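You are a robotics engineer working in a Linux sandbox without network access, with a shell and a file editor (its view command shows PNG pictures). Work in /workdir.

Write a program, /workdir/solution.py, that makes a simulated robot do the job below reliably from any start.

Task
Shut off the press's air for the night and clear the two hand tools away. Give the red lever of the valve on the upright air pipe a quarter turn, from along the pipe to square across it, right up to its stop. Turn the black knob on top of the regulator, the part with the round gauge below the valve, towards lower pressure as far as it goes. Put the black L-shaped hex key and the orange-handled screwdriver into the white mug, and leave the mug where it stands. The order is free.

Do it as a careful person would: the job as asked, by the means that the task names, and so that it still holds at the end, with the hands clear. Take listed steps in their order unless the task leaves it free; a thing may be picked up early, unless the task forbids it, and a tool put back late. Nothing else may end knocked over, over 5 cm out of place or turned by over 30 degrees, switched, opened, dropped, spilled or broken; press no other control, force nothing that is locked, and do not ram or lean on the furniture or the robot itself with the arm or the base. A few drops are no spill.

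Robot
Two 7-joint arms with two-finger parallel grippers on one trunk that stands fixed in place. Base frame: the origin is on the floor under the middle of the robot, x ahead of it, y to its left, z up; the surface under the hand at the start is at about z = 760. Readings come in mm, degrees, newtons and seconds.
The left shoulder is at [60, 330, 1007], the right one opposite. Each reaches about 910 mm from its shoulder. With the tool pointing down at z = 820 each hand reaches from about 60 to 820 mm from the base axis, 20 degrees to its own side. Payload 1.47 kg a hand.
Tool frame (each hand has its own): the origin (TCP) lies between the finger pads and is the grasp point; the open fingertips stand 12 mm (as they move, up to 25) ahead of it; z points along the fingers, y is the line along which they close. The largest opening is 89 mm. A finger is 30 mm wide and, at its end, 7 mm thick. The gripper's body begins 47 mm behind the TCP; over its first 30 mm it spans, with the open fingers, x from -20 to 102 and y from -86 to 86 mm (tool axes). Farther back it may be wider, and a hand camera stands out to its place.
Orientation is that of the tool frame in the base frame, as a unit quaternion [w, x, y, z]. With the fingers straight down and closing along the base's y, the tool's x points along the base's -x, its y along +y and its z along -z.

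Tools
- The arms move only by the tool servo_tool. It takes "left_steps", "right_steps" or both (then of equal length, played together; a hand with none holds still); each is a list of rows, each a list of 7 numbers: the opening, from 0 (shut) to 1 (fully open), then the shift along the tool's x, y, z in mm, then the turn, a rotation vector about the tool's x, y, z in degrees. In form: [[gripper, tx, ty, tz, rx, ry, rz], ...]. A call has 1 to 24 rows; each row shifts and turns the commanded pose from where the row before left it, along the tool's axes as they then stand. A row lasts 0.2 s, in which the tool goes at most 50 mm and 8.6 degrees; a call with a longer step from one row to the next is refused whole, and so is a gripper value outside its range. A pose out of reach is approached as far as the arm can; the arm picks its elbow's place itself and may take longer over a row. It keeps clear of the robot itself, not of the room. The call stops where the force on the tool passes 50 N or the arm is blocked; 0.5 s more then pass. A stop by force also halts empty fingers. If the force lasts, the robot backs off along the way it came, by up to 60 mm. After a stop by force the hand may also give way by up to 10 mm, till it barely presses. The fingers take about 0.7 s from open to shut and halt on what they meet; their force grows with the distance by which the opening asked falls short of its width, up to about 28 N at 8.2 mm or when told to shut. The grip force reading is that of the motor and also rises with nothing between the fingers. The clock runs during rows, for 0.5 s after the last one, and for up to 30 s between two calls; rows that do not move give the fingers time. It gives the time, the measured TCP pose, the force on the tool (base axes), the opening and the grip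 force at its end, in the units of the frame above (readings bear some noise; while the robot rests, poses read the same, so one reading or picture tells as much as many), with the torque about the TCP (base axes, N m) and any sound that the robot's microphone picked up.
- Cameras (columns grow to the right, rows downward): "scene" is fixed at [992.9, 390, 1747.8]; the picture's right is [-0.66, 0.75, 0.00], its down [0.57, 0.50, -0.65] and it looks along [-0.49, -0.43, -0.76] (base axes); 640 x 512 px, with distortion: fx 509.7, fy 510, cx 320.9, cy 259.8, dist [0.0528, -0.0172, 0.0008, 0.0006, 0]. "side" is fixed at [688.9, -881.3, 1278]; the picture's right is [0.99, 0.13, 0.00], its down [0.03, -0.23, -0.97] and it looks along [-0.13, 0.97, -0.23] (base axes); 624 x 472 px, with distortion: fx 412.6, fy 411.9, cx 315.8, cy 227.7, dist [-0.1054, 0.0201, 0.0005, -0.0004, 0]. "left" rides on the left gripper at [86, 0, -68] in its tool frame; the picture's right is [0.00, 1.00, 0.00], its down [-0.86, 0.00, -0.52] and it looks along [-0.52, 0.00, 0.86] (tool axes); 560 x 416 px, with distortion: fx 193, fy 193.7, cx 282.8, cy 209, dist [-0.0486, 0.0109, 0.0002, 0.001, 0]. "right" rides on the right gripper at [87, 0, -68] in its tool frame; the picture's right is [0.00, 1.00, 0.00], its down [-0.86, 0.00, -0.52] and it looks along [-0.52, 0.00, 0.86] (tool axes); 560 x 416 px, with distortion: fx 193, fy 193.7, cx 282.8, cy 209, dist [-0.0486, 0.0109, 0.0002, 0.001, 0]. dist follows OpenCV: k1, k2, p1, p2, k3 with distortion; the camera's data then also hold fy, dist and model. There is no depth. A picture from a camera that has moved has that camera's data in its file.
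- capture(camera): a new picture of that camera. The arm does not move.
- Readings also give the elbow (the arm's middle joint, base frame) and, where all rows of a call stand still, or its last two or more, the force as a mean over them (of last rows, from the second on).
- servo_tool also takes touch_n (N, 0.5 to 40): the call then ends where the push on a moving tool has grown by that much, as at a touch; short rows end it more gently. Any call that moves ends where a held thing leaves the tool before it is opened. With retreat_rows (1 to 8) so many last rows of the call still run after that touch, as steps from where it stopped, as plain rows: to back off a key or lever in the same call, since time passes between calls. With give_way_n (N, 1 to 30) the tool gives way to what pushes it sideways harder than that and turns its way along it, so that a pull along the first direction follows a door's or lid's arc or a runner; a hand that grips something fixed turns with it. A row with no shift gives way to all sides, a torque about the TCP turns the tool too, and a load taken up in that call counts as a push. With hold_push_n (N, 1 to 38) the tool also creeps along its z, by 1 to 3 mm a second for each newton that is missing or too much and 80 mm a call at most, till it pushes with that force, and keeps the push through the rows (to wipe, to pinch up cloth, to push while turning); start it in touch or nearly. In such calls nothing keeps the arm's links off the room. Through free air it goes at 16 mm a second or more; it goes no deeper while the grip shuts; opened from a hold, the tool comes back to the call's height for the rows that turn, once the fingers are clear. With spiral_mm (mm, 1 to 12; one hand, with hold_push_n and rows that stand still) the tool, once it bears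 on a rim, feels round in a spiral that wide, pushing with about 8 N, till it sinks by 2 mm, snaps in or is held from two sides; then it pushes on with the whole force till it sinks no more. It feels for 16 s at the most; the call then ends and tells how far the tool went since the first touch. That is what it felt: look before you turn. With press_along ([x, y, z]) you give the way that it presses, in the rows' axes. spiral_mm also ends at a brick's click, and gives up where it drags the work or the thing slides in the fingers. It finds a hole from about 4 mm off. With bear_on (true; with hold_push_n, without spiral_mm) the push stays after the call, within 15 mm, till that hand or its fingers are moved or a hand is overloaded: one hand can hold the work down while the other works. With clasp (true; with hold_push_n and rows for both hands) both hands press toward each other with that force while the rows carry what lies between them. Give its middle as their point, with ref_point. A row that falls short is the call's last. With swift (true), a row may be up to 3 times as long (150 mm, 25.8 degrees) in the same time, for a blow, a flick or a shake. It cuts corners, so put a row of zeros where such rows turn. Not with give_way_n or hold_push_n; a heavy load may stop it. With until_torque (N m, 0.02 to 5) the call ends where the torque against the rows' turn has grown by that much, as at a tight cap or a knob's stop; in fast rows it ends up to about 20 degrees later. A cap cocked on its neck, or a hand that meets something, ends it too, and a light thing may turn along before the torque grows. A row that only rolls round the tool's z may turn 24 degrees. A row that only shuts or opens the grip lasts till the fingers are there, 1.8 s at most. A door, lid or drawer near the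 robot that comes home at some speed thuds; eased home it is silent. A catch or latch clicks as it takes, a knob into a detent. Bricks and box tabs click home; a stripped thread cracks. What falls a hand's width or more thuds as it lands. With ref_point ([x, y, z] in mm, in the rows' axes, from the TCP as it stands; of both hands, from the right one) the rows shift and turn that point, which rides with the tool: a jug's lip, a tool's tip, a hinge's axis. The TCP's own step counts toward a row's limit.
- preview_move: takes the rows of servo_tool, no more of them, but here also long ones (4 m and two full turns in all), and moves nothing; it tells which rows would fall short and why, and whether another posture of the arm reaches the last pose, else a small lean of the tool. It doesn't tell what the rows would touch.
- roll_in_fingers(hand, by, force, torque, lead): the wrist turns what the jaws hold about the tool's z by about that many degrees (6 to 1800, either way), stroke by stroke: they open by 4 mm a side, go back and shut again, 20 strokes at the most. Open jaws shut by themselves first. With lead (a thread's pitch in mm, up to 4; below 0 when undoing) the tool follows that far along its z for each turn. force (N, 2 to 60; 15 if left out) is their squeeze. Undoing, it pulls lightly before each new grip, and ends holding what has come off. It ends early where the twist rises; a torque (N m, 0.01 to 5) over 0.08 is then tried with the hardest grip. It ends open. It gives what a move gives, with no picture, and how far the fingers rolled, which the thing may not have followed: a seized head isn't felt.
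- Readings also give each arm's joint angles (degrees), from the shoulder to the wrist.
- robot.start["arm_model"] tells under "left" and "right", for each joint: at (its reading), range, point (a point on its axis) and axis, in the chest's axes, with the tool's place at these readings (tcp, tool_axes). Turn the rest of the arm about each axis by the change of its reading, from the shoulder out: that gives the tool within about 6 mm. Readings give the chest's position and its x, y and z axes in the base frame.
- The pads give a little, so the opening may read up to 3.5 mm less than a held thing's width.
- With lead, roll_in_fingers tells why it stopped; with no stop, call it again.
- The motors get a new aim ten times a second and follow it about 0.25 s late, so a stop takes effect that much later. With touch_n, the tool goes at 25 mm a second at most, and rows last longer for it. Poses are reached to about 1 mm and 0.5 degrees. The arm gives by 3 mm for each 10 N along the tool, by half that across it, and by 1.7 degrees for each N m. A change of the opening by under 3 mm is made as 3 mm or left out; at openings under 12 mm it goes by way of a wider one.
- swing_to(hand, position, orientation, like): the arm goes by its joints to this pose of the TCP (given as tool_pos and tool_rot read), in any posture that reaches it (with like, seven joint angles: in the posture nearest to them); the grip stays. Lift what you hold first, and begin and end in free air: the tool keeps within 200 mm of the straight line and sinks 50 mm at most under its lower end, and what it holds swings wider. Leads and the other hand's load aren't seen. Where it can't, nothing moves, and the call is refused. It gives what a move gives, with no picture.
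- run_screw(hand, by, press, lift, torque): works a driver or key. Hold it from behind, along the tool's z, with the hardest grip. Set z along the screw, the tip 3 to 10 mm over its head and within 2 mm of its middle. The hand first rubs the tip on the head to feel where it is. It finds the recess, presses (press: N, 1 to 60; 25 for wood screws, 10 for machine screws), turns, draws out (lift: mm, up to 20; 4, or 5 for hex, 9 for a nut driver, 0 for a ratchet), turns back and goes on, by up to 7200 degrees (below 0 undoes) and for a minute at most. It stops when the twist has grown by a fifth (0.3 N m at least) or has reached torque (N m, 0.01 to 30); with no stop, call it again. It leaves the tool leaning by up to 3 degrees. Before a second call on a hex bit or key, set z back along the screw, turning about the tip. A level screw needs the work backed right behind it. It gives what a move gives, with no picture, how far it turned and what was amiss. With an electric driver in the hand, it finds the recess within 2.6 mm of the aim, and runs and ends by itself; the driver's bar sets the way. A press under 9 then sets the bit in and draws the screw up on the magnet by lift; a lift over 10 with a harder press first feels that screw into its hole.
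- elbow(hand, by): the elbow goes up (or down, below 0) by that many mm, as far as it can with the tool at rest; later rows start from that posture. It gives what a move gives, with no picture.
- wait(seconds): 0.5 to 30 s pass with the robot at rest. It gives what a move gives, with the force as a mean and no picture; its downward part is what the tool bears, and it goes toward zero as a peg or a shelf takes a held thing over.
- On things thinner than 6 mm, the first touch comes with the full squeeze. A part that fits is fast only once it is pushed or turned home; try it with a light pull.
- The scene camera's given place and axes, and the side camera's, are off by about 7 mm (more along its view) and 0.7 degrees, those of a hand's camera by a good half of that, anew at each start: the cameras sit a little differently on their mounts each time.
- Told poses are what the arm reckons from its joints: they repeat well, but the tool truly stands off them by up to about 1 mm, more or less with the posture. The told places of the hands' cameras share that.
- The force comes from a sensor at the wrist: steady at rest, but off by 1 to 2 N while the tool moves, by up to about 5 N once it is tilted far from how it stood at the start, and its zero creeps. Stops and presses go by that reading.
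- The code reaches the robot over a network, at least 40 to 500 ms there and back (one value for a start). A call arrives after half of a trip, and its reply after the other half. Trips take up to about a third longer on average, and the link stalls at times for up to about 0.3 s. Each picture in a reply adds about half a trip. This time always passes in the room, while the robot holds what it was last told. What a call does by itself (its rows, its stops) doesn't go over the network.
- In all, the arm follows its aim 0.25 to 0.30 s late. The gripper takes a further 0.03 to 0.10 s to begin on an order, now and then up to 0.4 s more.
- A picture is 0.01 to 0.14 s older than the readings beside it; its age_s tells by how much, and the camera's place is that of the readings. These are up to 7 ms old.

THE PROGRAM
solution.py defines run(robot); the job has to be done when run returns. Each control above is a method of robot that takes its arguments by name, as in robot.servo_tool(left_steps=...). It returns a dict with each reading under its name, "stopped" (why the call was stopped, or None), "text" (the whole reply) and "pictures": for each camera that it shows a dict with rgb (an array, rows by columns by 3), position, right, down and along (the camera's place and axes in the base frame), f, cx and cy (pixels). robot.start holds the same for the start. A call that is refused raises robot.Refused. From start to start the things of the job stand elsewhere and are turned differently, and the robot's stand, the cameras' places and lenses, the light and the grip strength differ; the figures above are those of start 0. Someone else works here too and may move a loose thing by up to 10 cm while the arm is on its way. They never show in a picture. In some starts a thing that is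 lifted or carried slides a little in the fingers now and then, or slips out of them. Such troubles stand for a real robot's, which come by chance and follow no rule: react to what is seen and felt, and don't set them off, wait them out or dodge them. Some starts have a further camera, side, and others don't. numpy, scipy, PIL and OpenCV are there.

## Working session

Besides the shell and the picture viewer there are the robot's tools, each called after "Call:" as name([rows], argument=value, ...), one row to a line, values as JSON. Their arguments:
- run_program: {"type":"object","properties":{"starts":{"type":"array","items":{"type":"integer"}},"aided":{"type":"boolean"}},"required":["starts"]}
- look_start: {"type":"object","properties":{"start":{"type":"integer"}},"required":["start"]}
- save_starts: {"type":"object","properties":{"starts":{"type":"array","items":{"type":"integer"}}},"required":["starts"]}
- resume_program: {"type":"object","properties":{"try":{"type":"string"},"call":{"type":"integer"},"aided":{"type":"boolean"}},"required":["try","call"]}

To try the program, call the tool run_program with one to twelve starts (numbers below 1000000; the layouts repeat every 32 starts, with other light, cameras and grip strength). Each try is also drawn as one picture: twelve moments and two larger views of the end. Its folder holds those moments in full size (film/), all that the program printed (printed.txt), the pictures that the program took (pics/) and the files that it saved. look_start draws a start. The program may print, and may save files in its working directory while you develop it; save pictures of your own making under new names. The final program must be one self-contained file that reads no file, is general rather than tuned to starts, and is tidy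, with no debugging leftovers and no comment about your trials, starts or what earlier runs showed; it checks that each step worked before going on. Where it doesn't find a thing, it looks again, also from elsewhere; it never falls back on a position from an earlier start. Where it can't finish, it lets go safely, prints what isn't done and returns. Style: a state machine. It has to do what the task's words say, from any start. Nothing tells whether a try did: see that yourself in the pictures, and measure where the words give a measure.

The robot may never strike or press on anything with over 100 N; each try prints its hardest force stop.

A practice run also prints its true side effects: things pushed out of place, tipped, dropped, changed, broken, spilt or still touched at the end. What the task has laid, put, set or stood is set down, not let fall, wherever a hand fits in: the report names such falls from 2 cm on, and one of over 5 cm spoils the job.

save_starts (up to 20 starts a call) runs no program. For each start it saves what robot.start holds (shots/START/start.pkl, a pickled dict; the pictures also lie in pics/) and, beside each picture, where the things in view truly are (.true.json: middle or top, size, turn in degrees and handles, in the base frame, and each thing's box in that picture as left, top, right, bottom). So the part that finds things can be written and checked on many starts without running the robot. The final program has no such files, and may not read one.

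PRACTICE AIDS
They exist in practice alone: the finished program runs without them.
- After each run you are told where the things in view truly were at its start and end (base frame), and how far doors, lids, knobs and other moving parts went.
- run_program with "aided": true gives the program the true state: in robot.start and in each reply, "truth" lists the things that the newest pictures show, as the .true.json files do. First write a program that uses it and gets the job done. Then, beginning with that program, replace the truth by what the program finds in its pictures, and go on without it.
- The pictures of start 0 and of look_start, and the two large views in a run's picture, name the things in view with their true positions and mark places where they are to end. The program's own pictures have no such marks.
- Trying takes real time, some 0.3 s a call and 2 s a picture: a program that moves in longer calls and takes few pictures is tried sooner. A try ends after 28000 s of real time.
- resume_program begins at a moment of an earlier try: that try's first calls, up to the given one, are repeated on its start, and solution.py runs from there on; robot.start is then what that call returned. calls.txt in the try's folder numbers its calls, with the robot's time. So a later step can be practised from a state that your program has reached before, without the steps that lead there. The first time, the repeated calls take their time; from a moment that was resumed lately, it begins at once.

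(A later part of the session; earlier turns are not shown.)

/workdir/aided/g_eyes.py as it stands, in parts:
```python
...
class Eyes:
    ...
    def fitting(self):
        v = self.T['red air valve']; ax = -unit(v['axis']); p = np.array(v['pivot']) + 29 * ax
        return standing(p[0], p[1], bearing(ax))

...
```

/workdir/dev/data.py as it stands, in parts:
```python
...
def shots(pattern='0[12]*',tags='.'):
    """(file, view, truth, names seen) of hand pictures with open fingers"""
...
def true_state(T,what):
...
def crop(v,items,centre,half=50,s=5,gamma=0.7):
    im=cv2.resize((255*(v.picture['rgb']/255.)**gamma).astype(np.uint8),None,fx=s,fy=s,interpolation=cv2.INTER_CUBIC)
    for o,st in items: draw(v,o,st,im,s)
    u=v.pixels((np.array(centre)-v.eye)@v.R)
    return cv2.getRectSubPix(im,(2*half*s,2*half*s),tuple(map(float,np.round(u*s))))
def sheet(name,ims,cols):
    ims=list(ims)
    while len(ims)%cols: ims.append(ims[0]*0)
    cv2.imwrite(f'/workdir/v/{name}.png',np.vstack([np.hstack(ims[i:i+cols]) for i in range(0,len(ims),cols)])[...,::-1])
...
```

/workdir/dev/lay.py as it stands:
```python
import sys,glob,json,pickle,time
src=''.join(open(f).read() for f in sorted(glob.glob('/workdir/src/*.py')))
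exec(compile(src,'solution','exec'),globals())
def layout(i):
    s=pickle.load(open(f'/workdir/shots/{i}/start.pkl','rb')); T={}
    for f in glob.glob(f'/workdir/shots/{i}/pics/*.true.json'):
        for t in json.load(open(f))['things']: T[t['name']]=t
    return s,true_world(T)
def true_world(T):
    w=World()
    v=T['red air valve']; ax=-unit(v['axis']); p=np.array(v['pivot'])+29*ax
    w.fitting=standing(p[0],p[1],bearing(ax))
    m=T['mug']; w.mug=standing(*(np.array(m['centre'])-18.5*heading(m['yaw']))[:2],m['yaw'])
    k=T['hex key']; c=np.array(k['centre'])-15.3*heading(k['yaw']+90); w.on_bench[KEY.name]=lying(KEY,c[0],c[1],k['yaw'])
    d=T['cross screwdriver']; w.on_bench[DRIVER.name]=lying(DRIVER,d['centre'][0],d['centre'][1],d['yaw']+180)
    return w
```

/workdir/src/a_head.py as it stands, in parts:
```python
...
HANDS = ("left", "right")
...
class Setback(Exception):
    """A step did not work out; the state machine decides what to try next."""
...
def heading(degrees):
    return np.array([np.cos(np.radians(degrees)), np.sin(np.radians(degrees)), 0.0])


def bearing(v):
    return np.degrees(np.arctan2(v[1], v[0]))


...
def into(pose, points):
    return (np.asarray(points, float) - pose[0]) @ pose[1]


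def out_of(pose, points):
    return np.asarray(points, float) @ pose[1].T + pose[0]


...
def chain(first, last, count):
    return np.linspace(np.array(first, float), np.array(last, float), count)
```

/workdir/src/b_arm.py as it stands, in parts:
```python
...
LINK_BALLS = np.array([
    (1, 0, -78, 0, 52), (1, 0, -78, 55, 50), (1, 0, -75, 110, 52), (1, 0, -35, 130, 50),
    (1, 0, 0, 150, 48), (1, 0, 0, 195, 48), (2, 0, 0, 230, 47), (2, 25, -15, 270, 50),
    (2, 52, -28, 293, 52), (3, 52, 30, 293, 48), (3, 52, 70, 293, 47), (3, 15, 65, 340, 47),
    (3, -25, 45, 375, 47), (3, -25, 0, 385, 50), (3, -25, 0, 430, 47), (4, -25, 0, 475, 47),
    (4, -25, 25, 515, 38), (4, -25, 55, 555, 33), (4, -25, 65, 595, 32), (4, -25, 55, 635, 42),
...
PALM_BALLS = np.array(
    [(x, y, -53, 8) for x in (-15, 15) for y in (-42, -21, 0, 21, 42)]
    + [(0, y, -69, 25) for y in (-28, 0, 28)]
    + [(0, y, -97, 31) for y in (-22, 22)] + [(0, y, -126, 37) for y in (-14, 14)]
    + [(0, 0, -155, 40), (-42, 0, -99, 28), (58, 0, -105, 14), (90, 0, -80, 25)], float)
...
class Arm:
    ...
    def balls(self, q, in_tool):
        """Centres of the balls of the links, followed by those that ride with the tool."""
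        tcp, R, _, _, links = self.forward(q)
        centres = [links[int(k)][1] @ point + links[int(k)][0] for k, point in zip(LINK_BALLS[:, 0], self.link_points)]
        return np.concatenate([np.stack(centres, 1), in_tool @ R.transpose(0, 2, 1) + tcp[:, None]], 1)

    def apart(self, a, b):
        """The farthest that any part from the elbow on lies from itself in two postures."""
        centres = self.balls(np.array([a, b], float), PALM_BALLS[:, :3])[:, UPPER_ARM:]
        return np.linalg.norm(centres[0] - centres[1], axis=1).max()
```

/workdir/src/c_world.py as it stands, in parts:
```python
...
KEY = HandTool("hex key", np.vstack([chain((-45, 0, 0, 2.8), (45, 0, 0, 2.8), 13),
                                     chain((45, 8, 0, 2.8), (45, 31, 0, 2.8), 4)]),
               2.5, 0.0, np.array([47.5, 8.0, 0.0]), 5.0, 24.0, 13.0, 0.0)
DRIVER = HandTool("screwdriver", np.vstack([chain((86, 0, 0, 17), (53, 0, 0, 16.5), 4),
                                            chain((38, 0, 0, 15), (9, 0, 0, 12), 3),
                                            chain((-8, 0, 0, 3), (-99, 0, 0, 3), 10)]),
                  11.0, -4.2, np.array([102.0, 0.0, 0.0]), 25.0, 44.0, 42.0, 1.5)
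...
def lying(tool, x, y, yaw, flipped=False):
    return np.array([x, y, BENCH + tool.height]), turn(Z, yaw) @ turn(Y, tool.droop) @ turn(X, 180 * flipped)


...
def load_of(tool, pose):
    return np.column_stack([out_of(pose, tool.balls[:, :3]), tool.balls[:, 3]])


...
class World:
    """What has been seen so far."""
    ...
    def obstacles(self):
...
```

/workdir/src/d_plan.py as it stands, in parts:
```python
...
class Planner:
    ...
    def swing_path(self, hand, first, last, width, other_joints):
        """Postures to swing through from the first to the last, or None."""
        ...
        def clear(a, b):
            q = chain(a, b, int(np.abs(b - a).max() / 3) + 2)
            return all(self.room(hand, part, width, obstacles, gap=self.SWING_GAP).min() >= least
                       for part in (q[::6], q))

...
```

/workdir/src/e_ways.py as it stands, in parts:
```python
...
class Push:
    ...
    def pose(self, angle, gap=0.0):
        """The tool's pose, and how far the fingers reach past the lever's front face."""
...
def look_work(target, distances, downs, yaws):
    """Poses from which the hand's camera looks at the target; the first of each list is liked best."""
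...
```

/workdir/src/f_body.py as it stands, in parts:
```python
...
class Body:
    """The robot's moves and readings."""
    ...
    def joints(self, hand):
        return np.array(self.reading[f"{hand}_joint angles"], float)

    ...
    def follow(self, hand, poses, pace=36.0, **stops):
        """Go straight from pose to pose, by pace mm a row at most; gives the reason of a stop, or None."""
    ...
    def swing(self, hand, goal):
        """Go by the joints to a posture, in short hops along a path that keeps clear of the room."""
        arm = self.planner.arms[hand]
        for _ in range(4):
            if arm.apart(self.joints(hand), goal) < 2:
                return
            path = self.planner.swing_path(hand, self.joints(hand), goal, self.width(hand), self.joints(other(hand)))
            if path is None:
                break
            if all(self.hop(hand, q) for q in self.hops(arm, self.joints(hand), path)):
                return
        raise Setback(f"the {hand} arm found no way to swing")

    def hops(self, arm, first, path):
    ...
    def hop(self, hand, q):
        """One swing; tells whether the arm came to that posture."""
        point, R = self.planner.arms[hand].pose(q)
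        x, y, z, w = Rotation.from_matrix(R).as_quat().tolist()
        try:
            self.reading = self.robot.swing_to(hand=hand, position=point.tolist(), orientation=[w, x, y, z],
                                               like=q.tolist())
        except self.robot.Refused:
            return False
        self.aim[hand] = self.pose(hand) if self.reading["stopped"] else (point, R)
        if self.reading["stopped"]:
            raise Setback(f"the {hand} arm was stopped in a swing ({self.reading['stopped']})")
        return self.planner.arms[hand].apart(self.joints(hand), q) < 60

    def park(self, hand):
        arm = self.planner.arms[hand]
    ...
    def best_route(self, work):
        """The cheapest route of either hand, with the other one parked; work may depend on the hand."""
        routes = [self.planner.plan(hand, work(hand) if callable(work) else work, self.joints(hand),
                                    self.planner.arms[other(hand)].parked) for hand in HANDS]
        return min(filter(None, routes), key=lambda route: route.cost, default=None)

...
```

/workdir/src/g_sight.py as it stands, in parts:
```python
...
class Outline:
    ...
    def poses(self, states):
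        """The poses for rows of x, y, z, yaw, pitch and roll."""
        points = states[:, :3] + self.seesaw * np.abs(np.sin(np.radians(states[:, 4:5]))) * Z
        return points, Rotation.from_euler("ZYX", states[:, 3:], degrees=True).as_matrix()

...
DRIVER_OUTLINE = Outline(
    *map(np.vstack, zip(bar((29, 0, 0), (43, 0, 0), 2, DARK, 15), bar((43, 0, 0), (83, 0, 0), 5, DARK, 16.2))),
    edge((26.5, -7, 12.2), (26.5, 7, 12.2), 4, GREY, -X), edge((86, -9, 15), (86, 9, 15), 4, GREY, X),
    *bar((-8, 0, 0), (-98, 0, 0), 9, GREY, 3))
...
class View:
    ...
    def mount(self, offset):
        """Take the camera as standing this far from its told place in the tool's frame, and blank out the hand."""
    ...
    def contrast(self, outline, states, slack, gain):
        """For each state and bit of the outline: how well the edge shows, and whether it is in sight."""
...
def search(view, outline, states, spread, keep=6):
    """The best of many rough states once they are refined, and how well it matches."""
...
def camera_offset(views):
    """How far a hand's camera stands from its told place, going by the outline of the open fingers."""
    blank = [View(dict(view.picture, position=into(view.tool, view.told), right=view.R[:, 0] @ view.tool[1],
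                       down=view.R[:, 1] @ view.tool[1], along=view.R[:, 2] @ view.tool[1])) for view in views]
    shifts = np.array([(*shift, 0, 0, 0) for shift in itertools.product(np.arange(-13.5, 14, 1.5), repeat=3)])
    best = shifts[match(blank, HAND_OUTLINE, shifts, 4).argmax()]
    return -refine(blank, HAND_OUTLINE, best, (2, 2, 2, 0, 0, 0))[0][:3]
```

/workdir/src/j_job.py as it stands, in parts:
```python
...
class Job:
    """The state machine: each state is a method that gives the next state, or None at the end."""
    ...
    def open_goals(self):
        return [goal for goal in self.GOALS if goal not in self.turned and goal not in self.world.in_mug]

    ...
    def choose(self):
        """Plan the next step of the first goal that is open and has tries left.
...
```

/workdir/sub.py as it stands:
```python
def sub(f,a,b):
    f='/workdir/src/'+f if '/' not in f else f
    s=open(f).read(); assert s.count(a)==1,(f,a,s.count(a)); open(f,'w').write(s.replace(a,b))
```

```bash
cd /workdir; head -24 runs/022_start103/printed.txt | cut -c1-150; head -24 runs/022_start103/calls.txt;  grep -n "STOW screwdriver" -A 75 runs/022_start102/printed.txt | cut -c1-175 | grep -v "find\|orange\|streak" | head -150
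```

```text
        true hex key [638.0, 146.0, 762.0] -84.0 0
        true mug [355.0, 69.0, 807.0] -99.0 0
        true cross screwdriver [554.0, -146.0, 775.0] 37.0 0
#0 t=0 cpu=0 LOCATE 
     REFUSED swing_to it found no way there; nothing moved
     REFUSED swing_to it found no way there; nothing moved
     REFUSED swing_to it found no way there; nothing moved
     REFUSED swing_to it found no way there; nothing moved
Setback in 'locate': the right arm found no way to swing.
#7 t=13 cpu=0 RECOVER 
#7 t=13 cpu=0 LOCATE 
   picture 01 right
   camera_offset [[-0.67, 1.04, -3.62]]
   find_fitting [[848.45, 47.49, 0.0, -1.23, 0.0, 0.0], 0.8299999833106995]
   picture 02 right
   camera_offset [[-0.59, 1.1, -3.65]]
   find_fitting [[847.76, 48.58, 0.0, -0.05, 0.0, 0.0], 0.8399999737739563]
   fitting [847.8  48.6  -0.1  -0. ] err [-2.2 -1.4 -0.1  0. ]
#12 t=19 cpu=1 SURVEY 
   picture 03 left
   camera_offset [[2.06, -1.95, -5.02]]
   fitting [848.1  48.6  -0.3  -0. ] err [-1.9 -1.4 -0.3  0. ]
   find mug 0.53 [357.  89.   0.]
   noted mug [357.1  89.3 -66.   -0. ] err [-0.8  2.1 33.   0. ]
1 1.6 s swing_to
2 3.2 s swing_to
3 4.7 s swing_to
4 6.3 s swing_to
5 8.9 s swing_to
6 10.8 s swing_to
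7 12.6 s swing_to
8 15.4 s swing_to
9 16.8 s swing_to
10 17.0 s capture
11 19.0 s swing_to
12 19.1 s capture
13 21.8 s swing_to
14 23.6 s swing_to
15 26.1 s swing_to
16 27.8 s swing_to
17 29.6 s swing_to
18 31.2 s swing_to
19 31.3 s capture
20 33.4 s swing_to
21 34.8 s swing_to
22 35.0 s capture
23 39.8 s swing_to
24 41.2 s swing_to
160:#135 t=260 cpu=32 STOW screwdriver stow screwdriver right n6 cost 5.5
161-     #136 t=264 r n1 [609.9, -228.6, 866.8] F [0.4, 0.0, 0.3] w 43.6  
162-     #137 t=266 r n3 [608.7, -228.7, 822.3] F [0.3, -0.1, 0.5] w 43.6  
163-     #138 t=268 r n1 [609.1, -229.4, 786.5] F [0.1, -0.1, 0.5] w 43.6  
164-     #139 t=269 r n1 [609.0, -229.3, 786.7] F [0.3, 0.3, 0.3] w 27.3  
165-     #140 t=271 r n6 [609.0, -229.3, 882.4] F [0.2, -0.2, 0.1] w 0.0 stopped in row 5 (right hand): the held thing left the tool; the commanded  
166-        true cross screwdriver [601.0, -228.0, 775.0] -153.0 22
167-Setback in 'stow': the screwdriver slipped out of the fingers.
168-#140 t=271 cpu=32 RECOVER 
169-     #141 t=272 r n1 [609.1, -229.2, 882.5] F [0.2, -0.4, 0.0] w 44.4  
170-     #142 t=274 r n5 [608.9, -229.4, 962.8] F [0.1, -0.2, -0.1] w 44.4  
171-#142 t=274 cpu=32 SURVEY 
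172-   picture 16 right
174-   noted mug [425.3 -40.4  99.   -0. ] err [ 0.1 -0.1 -1.   0. ]
178-   noted screwdriver [ 603.3 -231.3   28.9   -4.2] err [ 2.3 -3.3  1.9  0. ]
179-#146 t=280 cpu=33 CHOOSE 
180-#146 t=280 cpu=36 APPROACH screwdriver stow screwdriver right n6 cost 5.8
181-   picture 17 right
183-   noted screwdriver [ 601.1 -228.8   28.1   -4.2] err [ 0.1 -0.8  1.1  0. ]
184:#149 t=288 cpu=38 STOW screwdriver stow screwdriver right n6 cost 5.5
185-     #150 t=292 r n1 [606.1, -229.6, 866.3] F [0.3, -0.2, 0.3] w 44.0  
186-     #151 t=293 r n3 [603.9, -227.2, 822.0] F [0.2, 0.2, 1.0] w 44.0  
187-     #152 t=295 r n1 [603.8, -227.0, 785.8] F [0.2, 0.1, 0.2] w 44.0  
188-     #153 t=297 r n1 [603.6, -227.4, 786.7] F [0.7, -0.5, 1.8] w 27.3  
189-     #154 t=298 r n6 [603.6, -226.9, 906.3] F [0.4, -0.2, -0.1] w 26.4  
190-        true cross screwdriver [601.0, -229.0, 850.0] -152.0 1
191-     #155 t=299 r n24 [602.3, -225.4, 907.4] F [0.8, 0.3, 0.4] w 0.0 stopped in row 1 (right hand): the held thing left the tool; the commanded  
192-        true cross screwdriver [537.0, -176.0, 776.0] -122.0 5
193-Setback in 'stow': the screwdriver slipped out of the fingers.
194-#155 t=299 cpu=38 RECOVER 
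195-     #156 t=300 r n1 [602.3, -225.6, 907.2] F [0.4, -0.5, 0.4] w 44.0  
196-        true cross screwdriver [533.0, -173.0, 775.0] -122.0 22
197-     #157 t=302 r n4 [601.7, -224.4, 986.7] F [0.4, -0.2, 0.2] w 44.0  
198-#157 t=302 cpu=38 SURVEY 
199-   picture 18 right
201-   noted mug [425.3 -40.7  99.   -0. ] err [ 0.1 -0.4 -1.   0. ]
205-   noted screwdriver [ 535.6 -174.6   58.9   -4.2] err [ 2.6 -1.6  0.9  0. ]
206-#161 t=308 cpu=38 CHOOSE 
207-#161 t=308 cpu=45 APPROACH screwdriver stow screwdriver right n6 cost 6.3
208-   picture 19 right
210-   noted screwdriver [ 533.7 -173.5   58.6   -4.2] err [ 0.7 -0.5  0.6  0. ]
211:#164 t=318 cpu=46 STOW screwdriver stow screwdriver right n6 cost 5.8
212-     #165 t=321 r n1 [537.2, -171.9, 866.3] F [0.6, 0.1, 0.2] w 44.0  
213-     #166 t=323 r n3 [535.3, -170.5, 822.5] F [0.4, -0.3, 0.3] w 44.0  
214-     #167 t=325 r n1 [535.0, -171.2, 785.9] F [0.1, 0.0, 0.5] w 44.0  
215-     #168 t=326 r n1 [535.1, -171.4, 786.1] F [0.4, -0.6, 0.7] w 27.3  
216-     #169 t=328 r n6 [535.1, -170.9, 907.0] F [0.4, -0.1, -1.2] w 27.3  
217-        true cross screwdriver [533.0, -173.0, 896.0] -122.0 22
218-     #170 t=331 r n24 [480.7, -101.4, 942.1] F [0.2, -0.1, -1.8] w 0.0 stopped in row 13 (right hand): the held thing left the tool; the commanded 
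219-        true cross screwdriver [512.0, -230.0, 770.0] -67.0 142
220-Setback in 'stow': the screwdriver slipped out of the fingers.
221-#170 t=331 cpu=46 RECOVER 
222-     #171 t=333 r n1 [480.5, -101.0, 942.0] F [0.4, 0.0, -2.2] w 43.6  
223-        true cross screwdriver [506.0, -233.0, 768.0] -61.0 173
224-     #172 t=334 r n5 [441.6, -56.3, 996.0] F [0.2, -0.2, -2.4] w 43.6  
225-#172 t=334 cpu=46 SURVEY 
226-   picture 20 right
228-   noted mug [425.2 -40.6  99.   -0. ] err [-0.  -0.3 -1.   0. ]
232-   noted screwdriver [ 506.1 -233.5  118.8   -4.2] err [ 0.1 -0.5 -0.2  0. ]
233-#176 t=339 cpu=47 CHOOSE 
234-#176 t=339 cpu=53 APPROACH screwdriver stow screwdriver right n6 cost 7.1
235-   picture 21 right
237-   noted screwdriver [ 507.2 -233.1  118.9   -4.2] err [ 1.2 -0.1 -0.1  0. ]
238:#181 t=352 cpu=54 STOW screwdriver stow screwdriver right n6 cost 5.6
239-     #182 t=355 r n1 [504.8, -230.7, 866.5] F [0.3, -0.1, 0.1] w 44.4  
240-     #183 t=356 r n3 [505.6, -230.8, 822.8] F [0.4, -0.9, 0.3] w 44.4  
241-     #184 t=359 r n1 [505.8, -230.8, 786.6] F [0.0, 0.0, 0.2] w 44.4  
242-     #185 t=360 r n1 [505.6, -230.9, 786.6] F [0.1, -0.3, 0.3] w 27.3  
243-     #186 t=362 r n6 [506.1, -230.5, 906.7] F [0.1, -0.3, -0.4] w 27.3  
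244-        true cross screwdriver [506.0, -232.0, 888.0] -61.0 173
245-     #187 t=367 r n18 [447.9, -42.1, 973.4] F [0.1, 0.4, -3.9] w 27.3  
246-        true cross screwdriver [465.0, -49.0, 971.0] -20.0 107
247-     #188 t=372 r n3 [424.0, -33.0, 878.1] F [0.1, 0.3, -3.9] w 27.3  
248-        true cross screwdriver [442.0, -40.0, 876.0] -20.0 107
249-     #189 t=373 r n1 [424.1, -33.0, 878.1] F [0.5, 0.2, -3.0] w 42.0  
250-        true cross screwdriver [451.0, -47.0, 861.0] -37.0 116
251-     #190 t=375 r n5 [345.0, -3.8, 893.9] F [0.4, 0.2, -2.9] w 42.0  
252-Setback in 'stow': the right arm found no way to swing.
253-#190 t=375 cpu=55 RECOVER 
254-#190 t=375 cpu=55 SURVEY 
255-   picture 22 right
257-   noted mug [425.3 -40.3  99.   -0. ] err [ 0.1 -0.1 -1.   0. ]
259-#194 t=381 cpu=55 CHOOSE 
260-#194 t=381 cpu=55 FINISH 
261-Done.
262-                                                                                                                                                                           
```

```bash
cd /workdir/dev; export OMP_NUM_THREADS=1; cat sw.py; cat > t.py <<'E'
from lay import *
np.set_printoptions(precision=0,suppress=True,linewidth=200)
s,w=layout(7)
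class R: start=s
w=World(); P=Planner(s,w); b=Body(R,P)
x,y=850,100
for k in range(2):
    r=b.best_route(look_work(np.array((x,y,930.)),(520,580,640),(26,34),bearing((x,y/2))+np.arange(-20,21,10)))
    print(r.hand,r.joints[0],r.option.poses[0][0],r.cost)
    arm=P.arms[r.hand]; path=P.swing_path(r.hand,b.joints(r.hand),r.joints[0],89,arm.parked)
    print(b.joints(r.hand),path)
    for q in b.hops(arm,b.joints(r.hand),path): print('  ',q,arm.pose(q)[0],arm.pose(q)[1][:,2]*100)
E
python t.py
```

```text
from lay import *
np.set_printoptions(precision=1,suppress=True,linewidth=200)
for run,i,f in (('013_start30',30,'19_setback'),('013_start10',10,'44_setback')):
    pic,rd,T,seen=pickle.load(open(f'/workdir/runs/{run}/{f}.pkl','rb'))
    s,_=layout(i); w=true_world(T); w.lever=90; P=Planner(s,w); A=P.arms['left']
    q=np.array(rd['left_joint angles']); print('at',q, A.pose(q)[0])
    if i==30: w.on_bench.pop(KEY.name); wk=look_work(np.array([*w.mug, MUG_RIM]), (260, 300), (90, 80), np.arange(-90, 91, 15))
    else: wk=pick_work(DRIVER,w.on_bench[DRIVER.name],w.mug)
    for k in range(4):
        r=P.plan('left',wk,q,P.arms['right'].parked); print(r.joints[0],r.cost,A.pose(r.joints[0])[0], A.forward(r.joints[:1])[2][0,3])
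    print('elbow',A.forward(q[None])[2][0,3])
right [ 87.  34. -20. 114.  73. -73. -29.] [ 459.   77. 1078.] 1.475937926028521
[  37.  -12.    3.   70.    1.  122. -139.] [array([ 87.,  34., -20., 114.,  73., -73., -29.])]
   [  50.   -1.   -3.   81.   19.   73. -112.] [ 384.  120. 1260.] [  7.  53. -84.]
   [ 62.  11.  -8.  92.  37.  24. -84.] [ 453.  252. 1206.] [ 29.  80. -53.]
   [ 75.  22. -14. 103.  55. -24. -56.] [ 508.  221. 1116.] [ 75.  60. -29.]
   [ 87.  34. -20. 114.  73. -73. -29.] [ 459.   77. 1078.] [99.  6.  9.]
right [103.  25. -45. 140.  51. -68.  -5.] [ 469.    9. 1078.] 1.4344249460182008
[  37.  -12.    3.   70.    1.  122. -139.] [array([103.,  25., -45., 140.,  51., -68.,  -5.])]
   [  54.   -3.   -9.   88.   13.   74. -106.] [ 403.   78. 1213.] [  9.  41. -91.]
   [ 70.   6. -21. 105.  26.  27. -72.] [ 470.  179. 1112.] [ 32.  63. -71.]
   [ 86.  16. -33. 123.  38. -21. -38.] [ 512.  137. 1041.] [ 73.  52. -44.]
   [103.  25. -45. 140.  51. -68.  -5.] [ 469.    9. 1078.] [97. 23.  9.]
```

View /workdir/runs/022_start103/film.png

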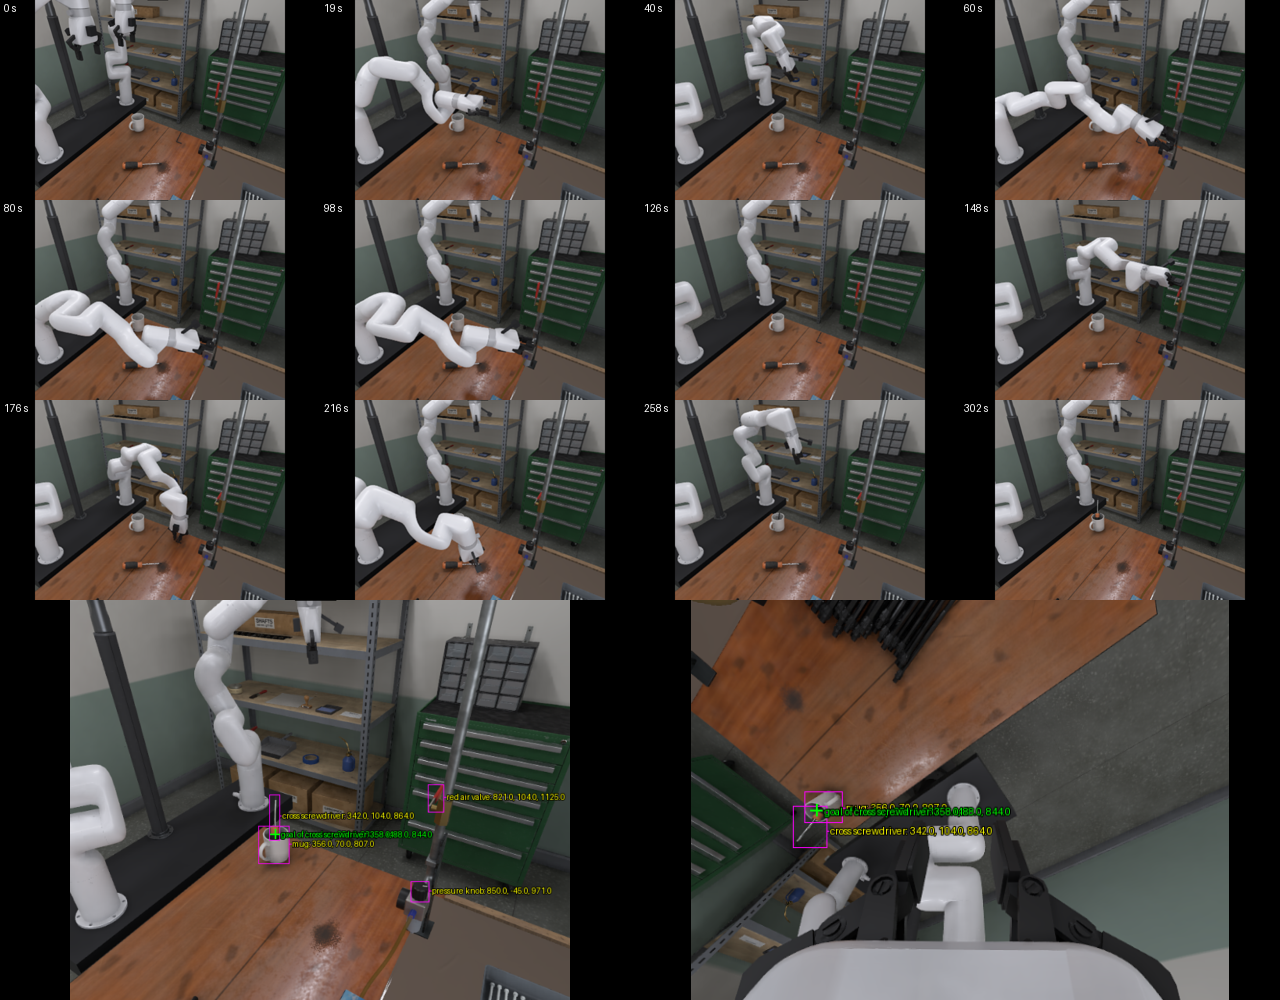

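```bash
cd /workdir/dev; export OMP_NUM_THREADS=1; cat > t.py <<'E'
from lay import *
np.set_printoptions(precision=0,suppress=True,linewidth=200)
s,w=layout(7); P=Planner(s,w)
def selfgap(hand,q):
    c=P.arms[hand].balls(np.array([q],float),PALM_BALLS[:,:3])[0]
    n=len(LINK_BALLS); m=int((LINK_BALLS[:,0]<=4).sum())
    d=np.linalg.norm(c[n:,None]-c[None,:m],axis=2)-PALM_BALLS[:,3:]-LINK_BALLS[:m,4]
    d[:,m-1]=999
    i,j=np.unravel_index(d.argmin(),d.shape); return d.min().round(),i-len(PALM_BALLS),j
print('refused',selfgap('right',[87,34,-20,114,73,-73,-29]), selfgap('right',[103,25,-45,140,51,-68,-5]))
rows=[]
for f in glob.glob('/workdir/runs/0[12]*/*.pkl'):
    x=pickle.load(open(f,'rb'))
    if len(x)!=4: continue
    for h in HANDS:
        q=x[1][h+'_joint angles']
        if q[5]<-30: rows.append((selfgap(h,q),h,np.array(q),f[14:]))
for r in sorted(rows,key=lambda r:r[0][0])[:12]: print(r)
print()
for r in sorted(rows,key=lambda r:r[2][5])[:25]: print(r)
print(P.arms['right'].limits)
E
python t.py; grep -n "REFUSED" ../runs/01[3-9]*/printed.txt | wc -l
```

```text
refused (np.float64(55.0), np.int64(-4), np.int64(17)) (np.float64(59.0), np.int64(-4), np.int64(18))
((np.float64(49.0), np.int64(-4), np.int64(17)), 'left', array([  7.,  31.,   5., 126.,  11., -78.,  -7.]), '012_start17/04_fitting.pkl')
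((np.float64(50.0), np.int64(-4), np.int64(17)), 'right', array([ 21.,  30.,   0., 128.,   0., -77.,  -0.]), '013_start27/04_fitting.pkl')
((np.float64(51.0), np.int64(-4), np.int64(17)), 'left', array([ 14.,  33.,   0., 124.,   4., -76.,  -2.]), '013_start26/04_fitting.pkl')
((np.float64(51.0), np.int64(-4), np.int64(17)), 'right', array([ 75.,  19., -15., 139.,  49., -76., -14.]), '022_start103/01_locate.pkl')
((np.float64(51.0), np.int64(-4), np.int64(17)), 'left', array([ 14.,  33.,  -0., 124.,   4., -76.,  -1.]), '013_start2/04_fitting.pkl')
((np.float64(52.0), np.int64(-4), np.int64(17)), 'left', array([ 14.,  32.,   0., 124.,   5., -75.,  -2.]), '013_start28/04_fitting.pkl')
((np.float64(52.0), np.int64(-4), np.int64(17)), 'left', array([ 14.,  33.,   0., 124.,   4., -76.,  -2.]), '012_start2/04_fitting.pkl')
((np.float64(52.0), np.int64(-4), np.int64(17)), 'right', array([ 75.,  -1., -20., 137.,  62., -75., -38.]), '021_start101/02_locate.pkl')
((np.float64(52.0), np.int64(-4), np.int64(17)), 'right', array([ 75.,  -0., -20., 137.,  62., -75., -38.]), '021_start100/02_locate.pkl')
((np.float64(53.0), np.int64(-4), np.int64(17)), 'right', array([ 86.,  39., -24., 101.,  68., -74., -32.]), '021_start101/01_locate.pkl')
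((np.float64(53.0), np.int64(-4), np.int64(17)), 'left', array([ 49.,  34., -15., 123.,  38., -75.,  -8.]), '013_start30/04_fitting.pkl')
((np.float64(53.0), np.int64(-4), np.int64(17)), 'right', array([ 86.,  39., -24., 101.,  68., -74., -32.]), '021_start100/01_locate.pkl')

((np.float64(49.0), np.int64(-4), np.int64(17)), 'left', array([  7.,  31.,   5., 126.,  11., -78.,  -7.]), '012_start17/04_fitting.pkl')
((np.float64(50.0), np.int64(-4), np.int64(17)), 'right', array([ 21.,  30.,   0., 128.,   0., -77.,  -0.]), '013_start27/04_fitting.pkl')
((np.float64(51.0), np.int64(-4), np.int64(17)), 'right', array([ 75.,  19., -15., 139.,  49., -76., -14.]), '022_start103/01_locate.pkl')
((np.float64(51.0), np.int64(-4), np.int64(17)), 'left', array([ 14.,  33.,   0., 124.,   4., -76.,  -2.]), '013_start26/04_fitting.pkl')
((np.float64(51.0), np.int64(-4), np.int64(17)), 'left', array([ 14.,  33.,  -0., 124.,   4., -76.,  -1.]), '013_start2/04_fitting.pkl')
((np.float64(52.0), np.int64(-4), np.int64(17)), 'left', array([ 14.,  33.,   0., 124.,   4., -76.,  -2.]), '012_start2/04_fitting.pkl')
((np.float64(52.0), np.int64(-4), np.int64(17)), 'left', array([ 14.,  32.,   0., 124.,   5., -75.,  -2.]), '013_start28/04_fitting.pkl')
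((np.float64(52.0), np.int64(-4), np.int64(17)), 'right', array([ 75.,  -0., -20., 137.,  62., -75., -38.]), '021_start100/02_locate.pkl')
((np.float64(52.0), np.int64(-4), np.int64(17)), 'right', array([ 75.,  -1., -20., 137.,  62., -75., -38.]), '021_start101/02_locate.pkl')
((np.float64(53.0), np.int64(-4), np.int64(17)), 'left', array([ 49.,  34., -15., 123.,  38., -75.,  -8.]), '013_start30/04_fitting.pkl')
((np.float64(53.0), np.int64(-4), np.int64(17)), 'right', array([ 86.,  39., -24., 101.,  68., -74., -32.]), '021_start101/01_locate.pkl')
((np.float64(53.0), np.int64(-4), np.int64(17)), 'right', array([ 86.,  39., -24., 101.,  68., -74., -32.]), '021_start100/01_locate.pkl')
((np.float64(54.0), np.int64(-4), np.int64(17)), 'right', array([ 86.,  33., -18., 114.,  73., -74., -29.]), '022_start112/01_locate.pkl')
((np.float64(57.0), np.int64(-4), np.int64(18)), 'right', array([ 42.,  37., -18., 118.,  30., -71.,  -4.]), '013_start6/04_fitting.pkl')
((np.float64(57.0), np.int64(-4), np.int64(18)), 'right', array([ 42.,  44.,  -4., 101.,  42., -71., -20.]), '012_start25/04_fitting.pkl')
((np.float64(58.0), np.int64(-4), np.int64(18)), 'right', array([ 42.,  43.,  -4., 102.,  41., -70., -20.]), '013_start25/04_fitting.pkl')
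((np.float64(58.0), np.int64(-4), np.int64(18)), 'left', array([ 61.,  37., -34., 125.,  48., -70.,  -2.]), '013_start11/04_fitting.pkl')
((np.float64(58.0), np.int64(-4), np.int64(18)), 'left', array([ 61.,  37., -34., 126.,  47., -70.,  -2.]), '012_start11/04_fitting.pkl')
((np.float64(58.0), np.int64(-4), np.int64(18)), 'right', array([100.,  24., -43., 140.,  51., -69.,  -6.]), '022_start108/01_locate.pkl')
((np.float64(58.0), np.int64(-4), np.int64(18)), 'right', array([100.,  24., -42., 140.,  51., -69.,  -6.]), '022_start104/01_locate.pkl')
((np.float64(58.0), np.int64(-4), np.int64(18)), 'right', array([101.,  24., -43., 140.,  50., -69.,  -6.]), '022_start105/01_locate.pkl')
((np.float64(58.0), np.int64(-4), np.int64(18)), 'right', array([100.,  24., -42., 140.,  51., -69.,  -6.]), '022_start110/01_locate.pkl')
((np.float64(58.0), np.int64(-4), np.int64(18)), 'right', array([101.,  24., -43., 140.,  51., -69.,  -6.]), '022_start111/01_locate.pkl')
((np.float64(59.0), np.int64(-4), np.int64(18)), 'right', array([102.,  25., -44., 140.,  50., -69.,  -5.]), '022_start107/01_locate.pkl')
((np.float64(59.0), np.int64(-4), np.int64(18)), 'right', array([103.,  25., -45., 140.,  51., -68.,  -5.]), '022_start102/01_locate.pkl')
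[[-175.  175.]
 [-116.  118.]
 [-175.  175.]
 [  -3.  181.]
 [-175.  175.]
 [ -95.  178.]
 [-175.  175.]]
0
```

```bash
cd /workdir; python - <<'E'
from sub import sub
sub('f_body.py','''            if path is None:
                break
            if all(self.hop(hand, q) for q in self.hops(arm, self.joints(hand), path)):''','''            if path and all(self.hop(hand, q) for q in self.hops(arm, self.joints(hand), path)):''')
sub('f_body.py','''        """One swing; tells whether the arm came to that posture."""
        point, R = self.planner.arms[hand].pose(q)
''','''        """One swing, or rows along the same path if it is refused; tells whether the arm came to that posture."""
        arm = self.planner.arms[hand]
        point, R = arm.pose(q)
''')
sub('f_body.py','''        except self.robot.Refused:
            return False
        self.aim[hand] = self.pose(hand) if self.reading["stopped"] else (point, R)
        if self.reading["stopped"]:
            raise Setback(f"the {hand} arm was stopped in a swing ({self.reading['stopped']})")
        return self.planner.arms[hand].apart(self.joints(hand), q) < 60''','''            self.aim[hand] = self.pose(hand) if self.reading["stopped"] else (point, R)
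        except self.robot.Refused:
            self.follow(hand, [arm.pose(between) for between in chain(self.joints(hand), q, 7)[1:]])
        if self.reading["stopped"]:
            raise Setback(f"the {hand} arm was stopped in a swing ({self.reading['stopped']})")
        return arm.apart(self.joints(hand), q) < 60''')
E
cat > dev/sim.py <<'E'
"""Play the planner's steps without the robot: sim.py fixed|random first last"""
from lay import *
mode=sys.argv[1]; ids=range(int(sys.argv[2]),int(sys.argv[3])) if len(sys.argv)==4 else [int(a) for a in sys.argv[3:]]
def scatter(w,rng):
    w.on_bench.clear()
    for tool in (DRIVER,KEY):
        while True:
            p=out_of(w.fitting,(rng.uniform(-600,-30),rng.uniform(-420,110),0))
            pose=lying(tool,p[0],p[1],rng.uniform(0,360),tool is KEY and rng.random()<0.3); b=load_of(tool,pose); q=into(w.fitting,b[:,:3])
            if q[:,0].min()>-625 and q[:,1].max()<145 and q[:,0].max()<20 and min((d(b[:,:3])-b[:,3]).min() for n,d in w.obstacles() if n!='bench')>8: break
        w.on_bench[tool.name]=pose
for i in ids:
    s,w0=layout(i%32)
    class R: start=s
    job=Job(R); w=job.world; w.fitting,w.mug,w.lever=w0.fitting,w0.mug,90; w.on_bench.update(w0.on_bench); job.turned={'knob','valve'}
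    if mode=='random': scatter(w,np.random.default_rng(i))
    pos=lambda n: f'({w.on_bench[n][0][0]:.0f},{w.on_bench[n][0][1]:.0f})'
    line=f'{i:3d} pipe {w.fitting[0][:2].round()} mug {w.mug[0][:2].round()} k{pos(KEY.name)} d{pos(DRIVER.name)}:'; t=time.time(); n=0
    job.TRIES={KEY.name:8,DRIVER.name:5}
    while True:
        nxt=job.choose()
        if nxt==job.finish: break
        if nxt==job.survey: line+=' STUCK'; continue
        st=job.step; o=st.route.option; n+=1
        if st.state==job.stow:
            h=heading(bearing(o.poses[4][1][:,2])); w.in_mug[st.part.name]=(4*h,33*h+88*Z); del w.on_bench[st.part.name]
            line+=f' {"FLAT" if st.part is KEY else "stow"}-{st.route.hand[0]}'
        else:
            w.on_bench[st.part.name]=o.detail
            if hasattr(job,'fetched') and len(o.poses)==7: job.fetched[st.part.name]+=1
            line+=f' prop-{st.route.hand[0]}' if len(o.poses)==9 else f' f{st.part.name[0]}-{st.route.hand[0]}{pos(st.part.name)}'
    print(line,f'n={n}',f'{time.time()-t:.0f}s','FAILED' if job.open_goals() else '',flush=True)
E
cd dev; export OMP_NUM_THREADS=1; (python sim.py fixed 0 32 > /tmp/s1.txt &  python sim.py random 0 32 > /tmp/s2.txt; wait); cat /tmp/s1.txt /tmp/s2.txt
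```

```text
Still running in the background as job /tmp/bash_jobs.1000/f1f348b1fed9 (pid 6618).
```

```bash
cd /workdir; grep -v '^     #' runs/022_start107/printed.txt | cut -c1-150 | sed -n '55,150p'; grep -v '^     #' runs/022_start110/printed.txt | cut -c1-150 | sed -n '18,75p'
```

```text
   picture 10 left
   fitting [852.3 251.2   0.1  -0. ] err [2.3 1.2 0.1 0. ]
   find screwdriver 0.32 [813.  15. 283.]
   noted screwdriver [808.5  12.3 -76.2  -4.2] err [ 2.5  0.3 -1.2  0. ]
   find hex key 0.91 [689. -37. 192.]
   find hex key 0.87 [687. -38. 193.]
   find hex key 0.91 [687. -38. 193.]
   find hex key 0.87 [690. -36. 193.]
   find hex key 0.85 [689. -38. 194.]
   find hex key 0.87 [689. -39. 193.]
   find hex key 0.33 [797.  54. 107.]
   find hex key 0.86 [689. -36. 193.]
   noted hex key [ 687.4  -38.  -167.1   -0. ] err [ 1.9  0.1 -0.1  0. ]
#52 t=108 cpu=14 CHOOSE 
#52 t=108 cpu=14 APPROACH knob turn_knob None left n4 cost 4.9
   picture 11 left
   fitting [852.3 251.2   0.1  -0. ] err [2.3 1.2 0.1 0. ]
   find_pointer [None, 0.0]
#55 t=119 cpu=15 TURN_KNOB knob turn_knob None left n4 cost 4.3
   picture 12 left
   fitting [852.3 251.2   0.1  -0. ] err [2.3 1.2 0.1 0. ]
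   find_pointer [136.08, 0.8899999856948853]
#84 t=186 cpu=15 CHOOSE 
#84 t=186 cpu=15 APPROACH valve push_lever None left n10 cost 2.1
   picture 13 left
   fitting [852.3 251.2   0.1  -0. ] err [2.3 1.2 0.1 0. ]
   find_pointer [-0.35, 0.9900000095367432]
#86 t=189 cpu=15 PUSH_LEVER valve push_lever None left n10 cost 1.8
   picture 14 left
   find_pointer [91.29, 0.9900000095367432]
#104 t=215 cpu=15 CHOOSE 
#104 t=215 cpu=17 APPROACH hex key slide screwdriver left n7 cost 7.6
   picture 15 left
   find screwdriver 0.34 [806.  12. 284.]
   find hex key 0.36 [793.  56. 102.]
Setback in 'approach': the screwdriver is not where it was.
#109 t=225 cpu=18 RECOVER 
#109 t=225 cpu=18 SURVEY 
   picture 16 right
   find mug 0.89 [285. 182.   0.]
   noted mug [ 284.6  181.8 -135.    -0. ] err [ 0.5 -0.3  0.   0. ]
   orange_in_mug [0.0]
   streak_in_mug [172, 0.09000000357627869]
   find screwdriver 0.28 [ 650. -184.   58.]
   picture 17 right
   find screwdriver 0.20 [889. 231. 178.]
   picture 18 right
   find screwdriver 0.21 [835. 281. 270.]
   picture 19 right
   find screwdriver 0.23 [803.  11. 278.]
   picture 20 right
   find screwdriver 0.34 [809.  13. 285.]
   picture 21 left
   find screwdriver 0.69 [808.  13. 283.]
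   noted screwdriver [807.6  13.4 -77.   -4.2] err [ 1.6  1.4 -2.   0. ]
   find hex key 0.83 [689. -38. 193.]
   find hex key 0.98 [685. -38. 193.]
   find hex key 0.92 [684. -40. 193.]
   find hex key 0.86 [688. -38. 192.]
   find hex key 0.78 [687. -38. 193.]
   find hex key 0.89 [688. -38. 193.]
   noted hex key [ 685.3  -38.2 -166.9   -0. ] err [-0.2 -0.1  0.1  0. ]
#129 t=261 cpu=24 CHOOSE 
#129 t=261 cpu=25 APPROACH hex key slide screwdriver left n7 cost 7.0
   picture 22 left
   find screwdriver 0.32 [807.  12. 285.]
   find hex key 0.34 [794.  56. 102.]
Setback in 'approach': the screwdriver is not where it was.
#132 t=270 cpu=26 RECOVER 
#132 t=270 cpu=26 SURVEY 
   picture 23 right
   find mug 0.90 [285. 182.   0.]
   noted mug [ 284.8  182.  -135.    -0. ] err [ 0.7 -0.   0.   0. ]
   orange_in_mug [0.0]
   streak_in_mug [194, 0.10000000149011612]
   find screwdriver 0.22 [ 756. -124.  178.]
   picture 24 right
   find screwdriver 0.21 [783. 224.  13.]
   picture 25 right
   find screwdriver 0.23 [835. 283. 270.]
   picture 26 right
   find screwdriver 0.23 [ 766. -162.  146.]
   picture 27 right
   find screwdriver 0.36 [809.  12. 285.]
   picture 28 left
   find screwdriver 0.56 [808.  12. 284.]
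   picture 29 left
   find screwdriver 0.30 [670.  52. 132.]
   picture 30 right
   find screwdriver 0.40 [ 652. -188.   66.]
   picture 31 left
   find screwdriver 0.53 [807.  12. 285.]
   picture 32 left
   find screwdriver 0.32 [642.  30.  94.]
   noted screwdriver [808.5  11.6 -76.1  -4.2] err [ 2.5 -0.4 -1.1  0. ]
   find hex key 0.89 [689. -38. 193.]
   fitting [853.   47.7  -2.5  -0. ] err [ 3.  -2.3 -2.5  0. ]
#12 t=16 cpu=1 SURVEY 
   picture 03 left
   camera_offset [[-5.3, 5.46, 0.93]]
   fitting [850.6  48.   -1.   -0. ] err [ 0.6 -2.  -1.   0. ]
   find mug 0.68 [460.  85.   0.]
   noted mug [ 459.7   85.1 -174.    -0. ] err [ 0.4  2.5 -2.   0. ]
   picture 04 left
   camera_offset [[-4.98, 5.52, 0.58]]
   find mug 0.87 [459.  83.   0.]
   noted mug [ 459.5   83.2 -174.    -0. ] err [ 0.2  0.6 -2.   0. ]
   orange_in_mug [0.0]
   streak_in_mug [186, 0.05999999865889549]
   find screwdriver 0.47 [ 275. -128.  121.]
   find screwdriver 0.28 [ 267. -130.  110.]
   picture 05 right
   camera_offset [[3.53, 0.62, -0.49]]
   fitting [852.7  48.1  -0.7  -0. ] err [ 2.7 -1.9 -0.7  0. ]
   find screwdriver 0.30 [ 726. -393.   90.]
   picture 06 right
   camera_offset [[3.47, 0.55, -0.45]]
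   fitting [851.2  47.9  -0.5  -0. ] err [ 1.2 -2.1 -0.5  0. ]
   find screwdriver 0.46 [ 704. -395.   94.]
   picture 07 left
   camera_offset [[-4.78, 5.62, 0.45]]
   fitting [851.5  47.9  -0.6  -0. ] err [ 1.5 -2.1 -0.6  0. ]
   find screwdriver 0.33 [ 275. -127.  122.]
   picture 08 left
   camera_offset [[-4.67, 5.64, 0.28]]
   fitting [851.3  47.9  -0.6  -0. ] err [ 1.3 -2.1 -0.6  0. ]
   find screwdriver 0.20 [ 663. -305.  341.]
   picture 09 right
   fitting [851.3  47.9  -0.6  -0. ] err [ 1.3 -2.1 -0.6  0. ]
   find screwdriver 0.28 [ 768. -322.  194.]
   picture 10 left
   fitting [851.3  47.9  -0.6  -0. ] err [ 1.3 -2.1 -0.6  0. ]
   find screwdriver 0.25 [876.  68. 197.]
   find hex key 0.73 [ 623. -135.  155.]
   find hex key 0.61 [ 621. -134.  154.]
   find hex key 0.82 [ 620. -137.  154.]
   find hex key 0.84 [ 617. -138.  154.]
   find hex key 0.62 [ 625. -133.  154.]
   find hex key 0.72 [ 623. -134.  154.]
   find hex key 0.82 [ 618. -135.  154.]
   find hex key 0.72 [ 624. -133.  155.]
   noted hex key [ 617.  -138.1  153.9   -0. ] err [-3.5 -2.  -1.1  0. ]
#46 t=73 cpu=12 CHOOSE 
#46 t=73 cpu=13 APPROACH knob turn_knob None right n4 cost 5.0
   picture 11 right
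   fitting [851.3  47.9  -0.6  -0. ] err [ 1.3 -2.1 -0.6  0. ]
   find_pointer [None, 0.0]
#54 t=89 cpu=13 TURN_KNOB knob turn_knob None right n4 cost 4.2
   picture 12 right
   fitting [851.3  47.9  -0.6  -0. ] err [ 1.3 -2.1 -0.6  0. ]
   find_pointer [131.14, 0.9300000071525574]
#83 t=149 cpu=13 CHOOSE 
#83 t=149 cpu=14 APPROACH valve push_lever None left n10 cost 3.0
   picture 13 left
```

```bash
cd /workdir/dev; export OMP_NUM_THREADS=1; cat > dev_view.py <<'E'
E
rm dev_view.py; cat >> data.py <<'E'
def run_views(run,tags='.'):
    """views of one run, mounted by that run's own pictures"""
    all_=list(shots(run)); off={h:camera_offset([v for f,v,T,s in all_ if v.hand==h][:5]) for h in HANDS if any(v.hand==h for f,v,T,s in all_)}
    for f,v,T,seen in all_:
        if re.search(tags,f.split('/')[-1]): v.mount(off[v.hand]); yield f,v,T,seen
E
cat > t.py <<'E'
from data import *
ims=[]
for run,tags in (('022_start107','^(04|05|08|15|17|20|21|22)_'),('022_start110','^(03|04|06|07)_')):
  for f,v,T,seen in run_views(run,tags):
    ts=true_state(T,'driver'); c,sh=v.contrast(DRIVER_OUTLINE,ts[None],2.5,2.2)
    print(f,(c@DRIVER_OUTLINE.parts/np.maximum(sh@DRIVER_OUTLINE.parts,1)).round(2),(sh@DRIVER_OUTLINE.parts))
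    im=crop(v,[(DRIVER_OUTLINE,ts)],ts[:3],half=95,s=2); cv2.putText(im,f,(3,12),0,0.45,(255,255,0)); ims.append(im)
sheet('h',ims,4)
E
python t.py
```

```text
022_start107/04_survey [[ 0.63  0.75  0.97 -0.15  0.9   0.69]] [[7. 7. 4. 4. 9. 9.]]
022_start107/05_survey [[0.63 0.86 0.97 0.39 0.85 0.4 ]] [[7. 7. 4. 4. 9. 9.]]
022_start107/08_survey [[0. 0. 0. 0. 0. 0.]] [[0. 0. 0. 0. 0. 0.]]
022_start107/15_approach [[0.61 0.13 0.97 0.   0.99 0.99]] [[4. 4. 4. 0. 9. 9.]]
022_start107/17_survey [[ 0.5   0.51  0.96 -0.2   0.96  0.83]] [[7. 7. 4. 4. 9. 9.]]
022_start107/20_survey [[ 0.7   0.68  0.97 -0.03  0.93  0.83]] [[7. 7. 4. 4. 9. 9.]]
022_start107/21_survey [[0.69 0.82 0.97 0.35 0.85 0.3 ]] [[7. 7. 4. 4. 9. 9.]]
022_start107/22_approach [[0.71 0.35 0.97 0.   0.98 0.98]] [[3. 3. 4. 0. 9. 9.]]
022_start110/03_survey [[0.23 0.6  0.93 0.98 0.77 0.68]] [[7. 7. 4. 4. 4. 3.]]
022_start110/04_survey [[0.88 0.56 0.81 0.   0.   0.  ]] [[2. 7. 2. 0. 0. 0.]]
022_start110/06_survey [[0. 0. 0. 0. 0. 0.]] [[0. 0. 0. 0. 0. 0.]]
022_start110/07_survey [[0.53 0.74 0.96 0.   0.64 0.82]] [[7. 4. 4. 0. 9. 9.]]
```

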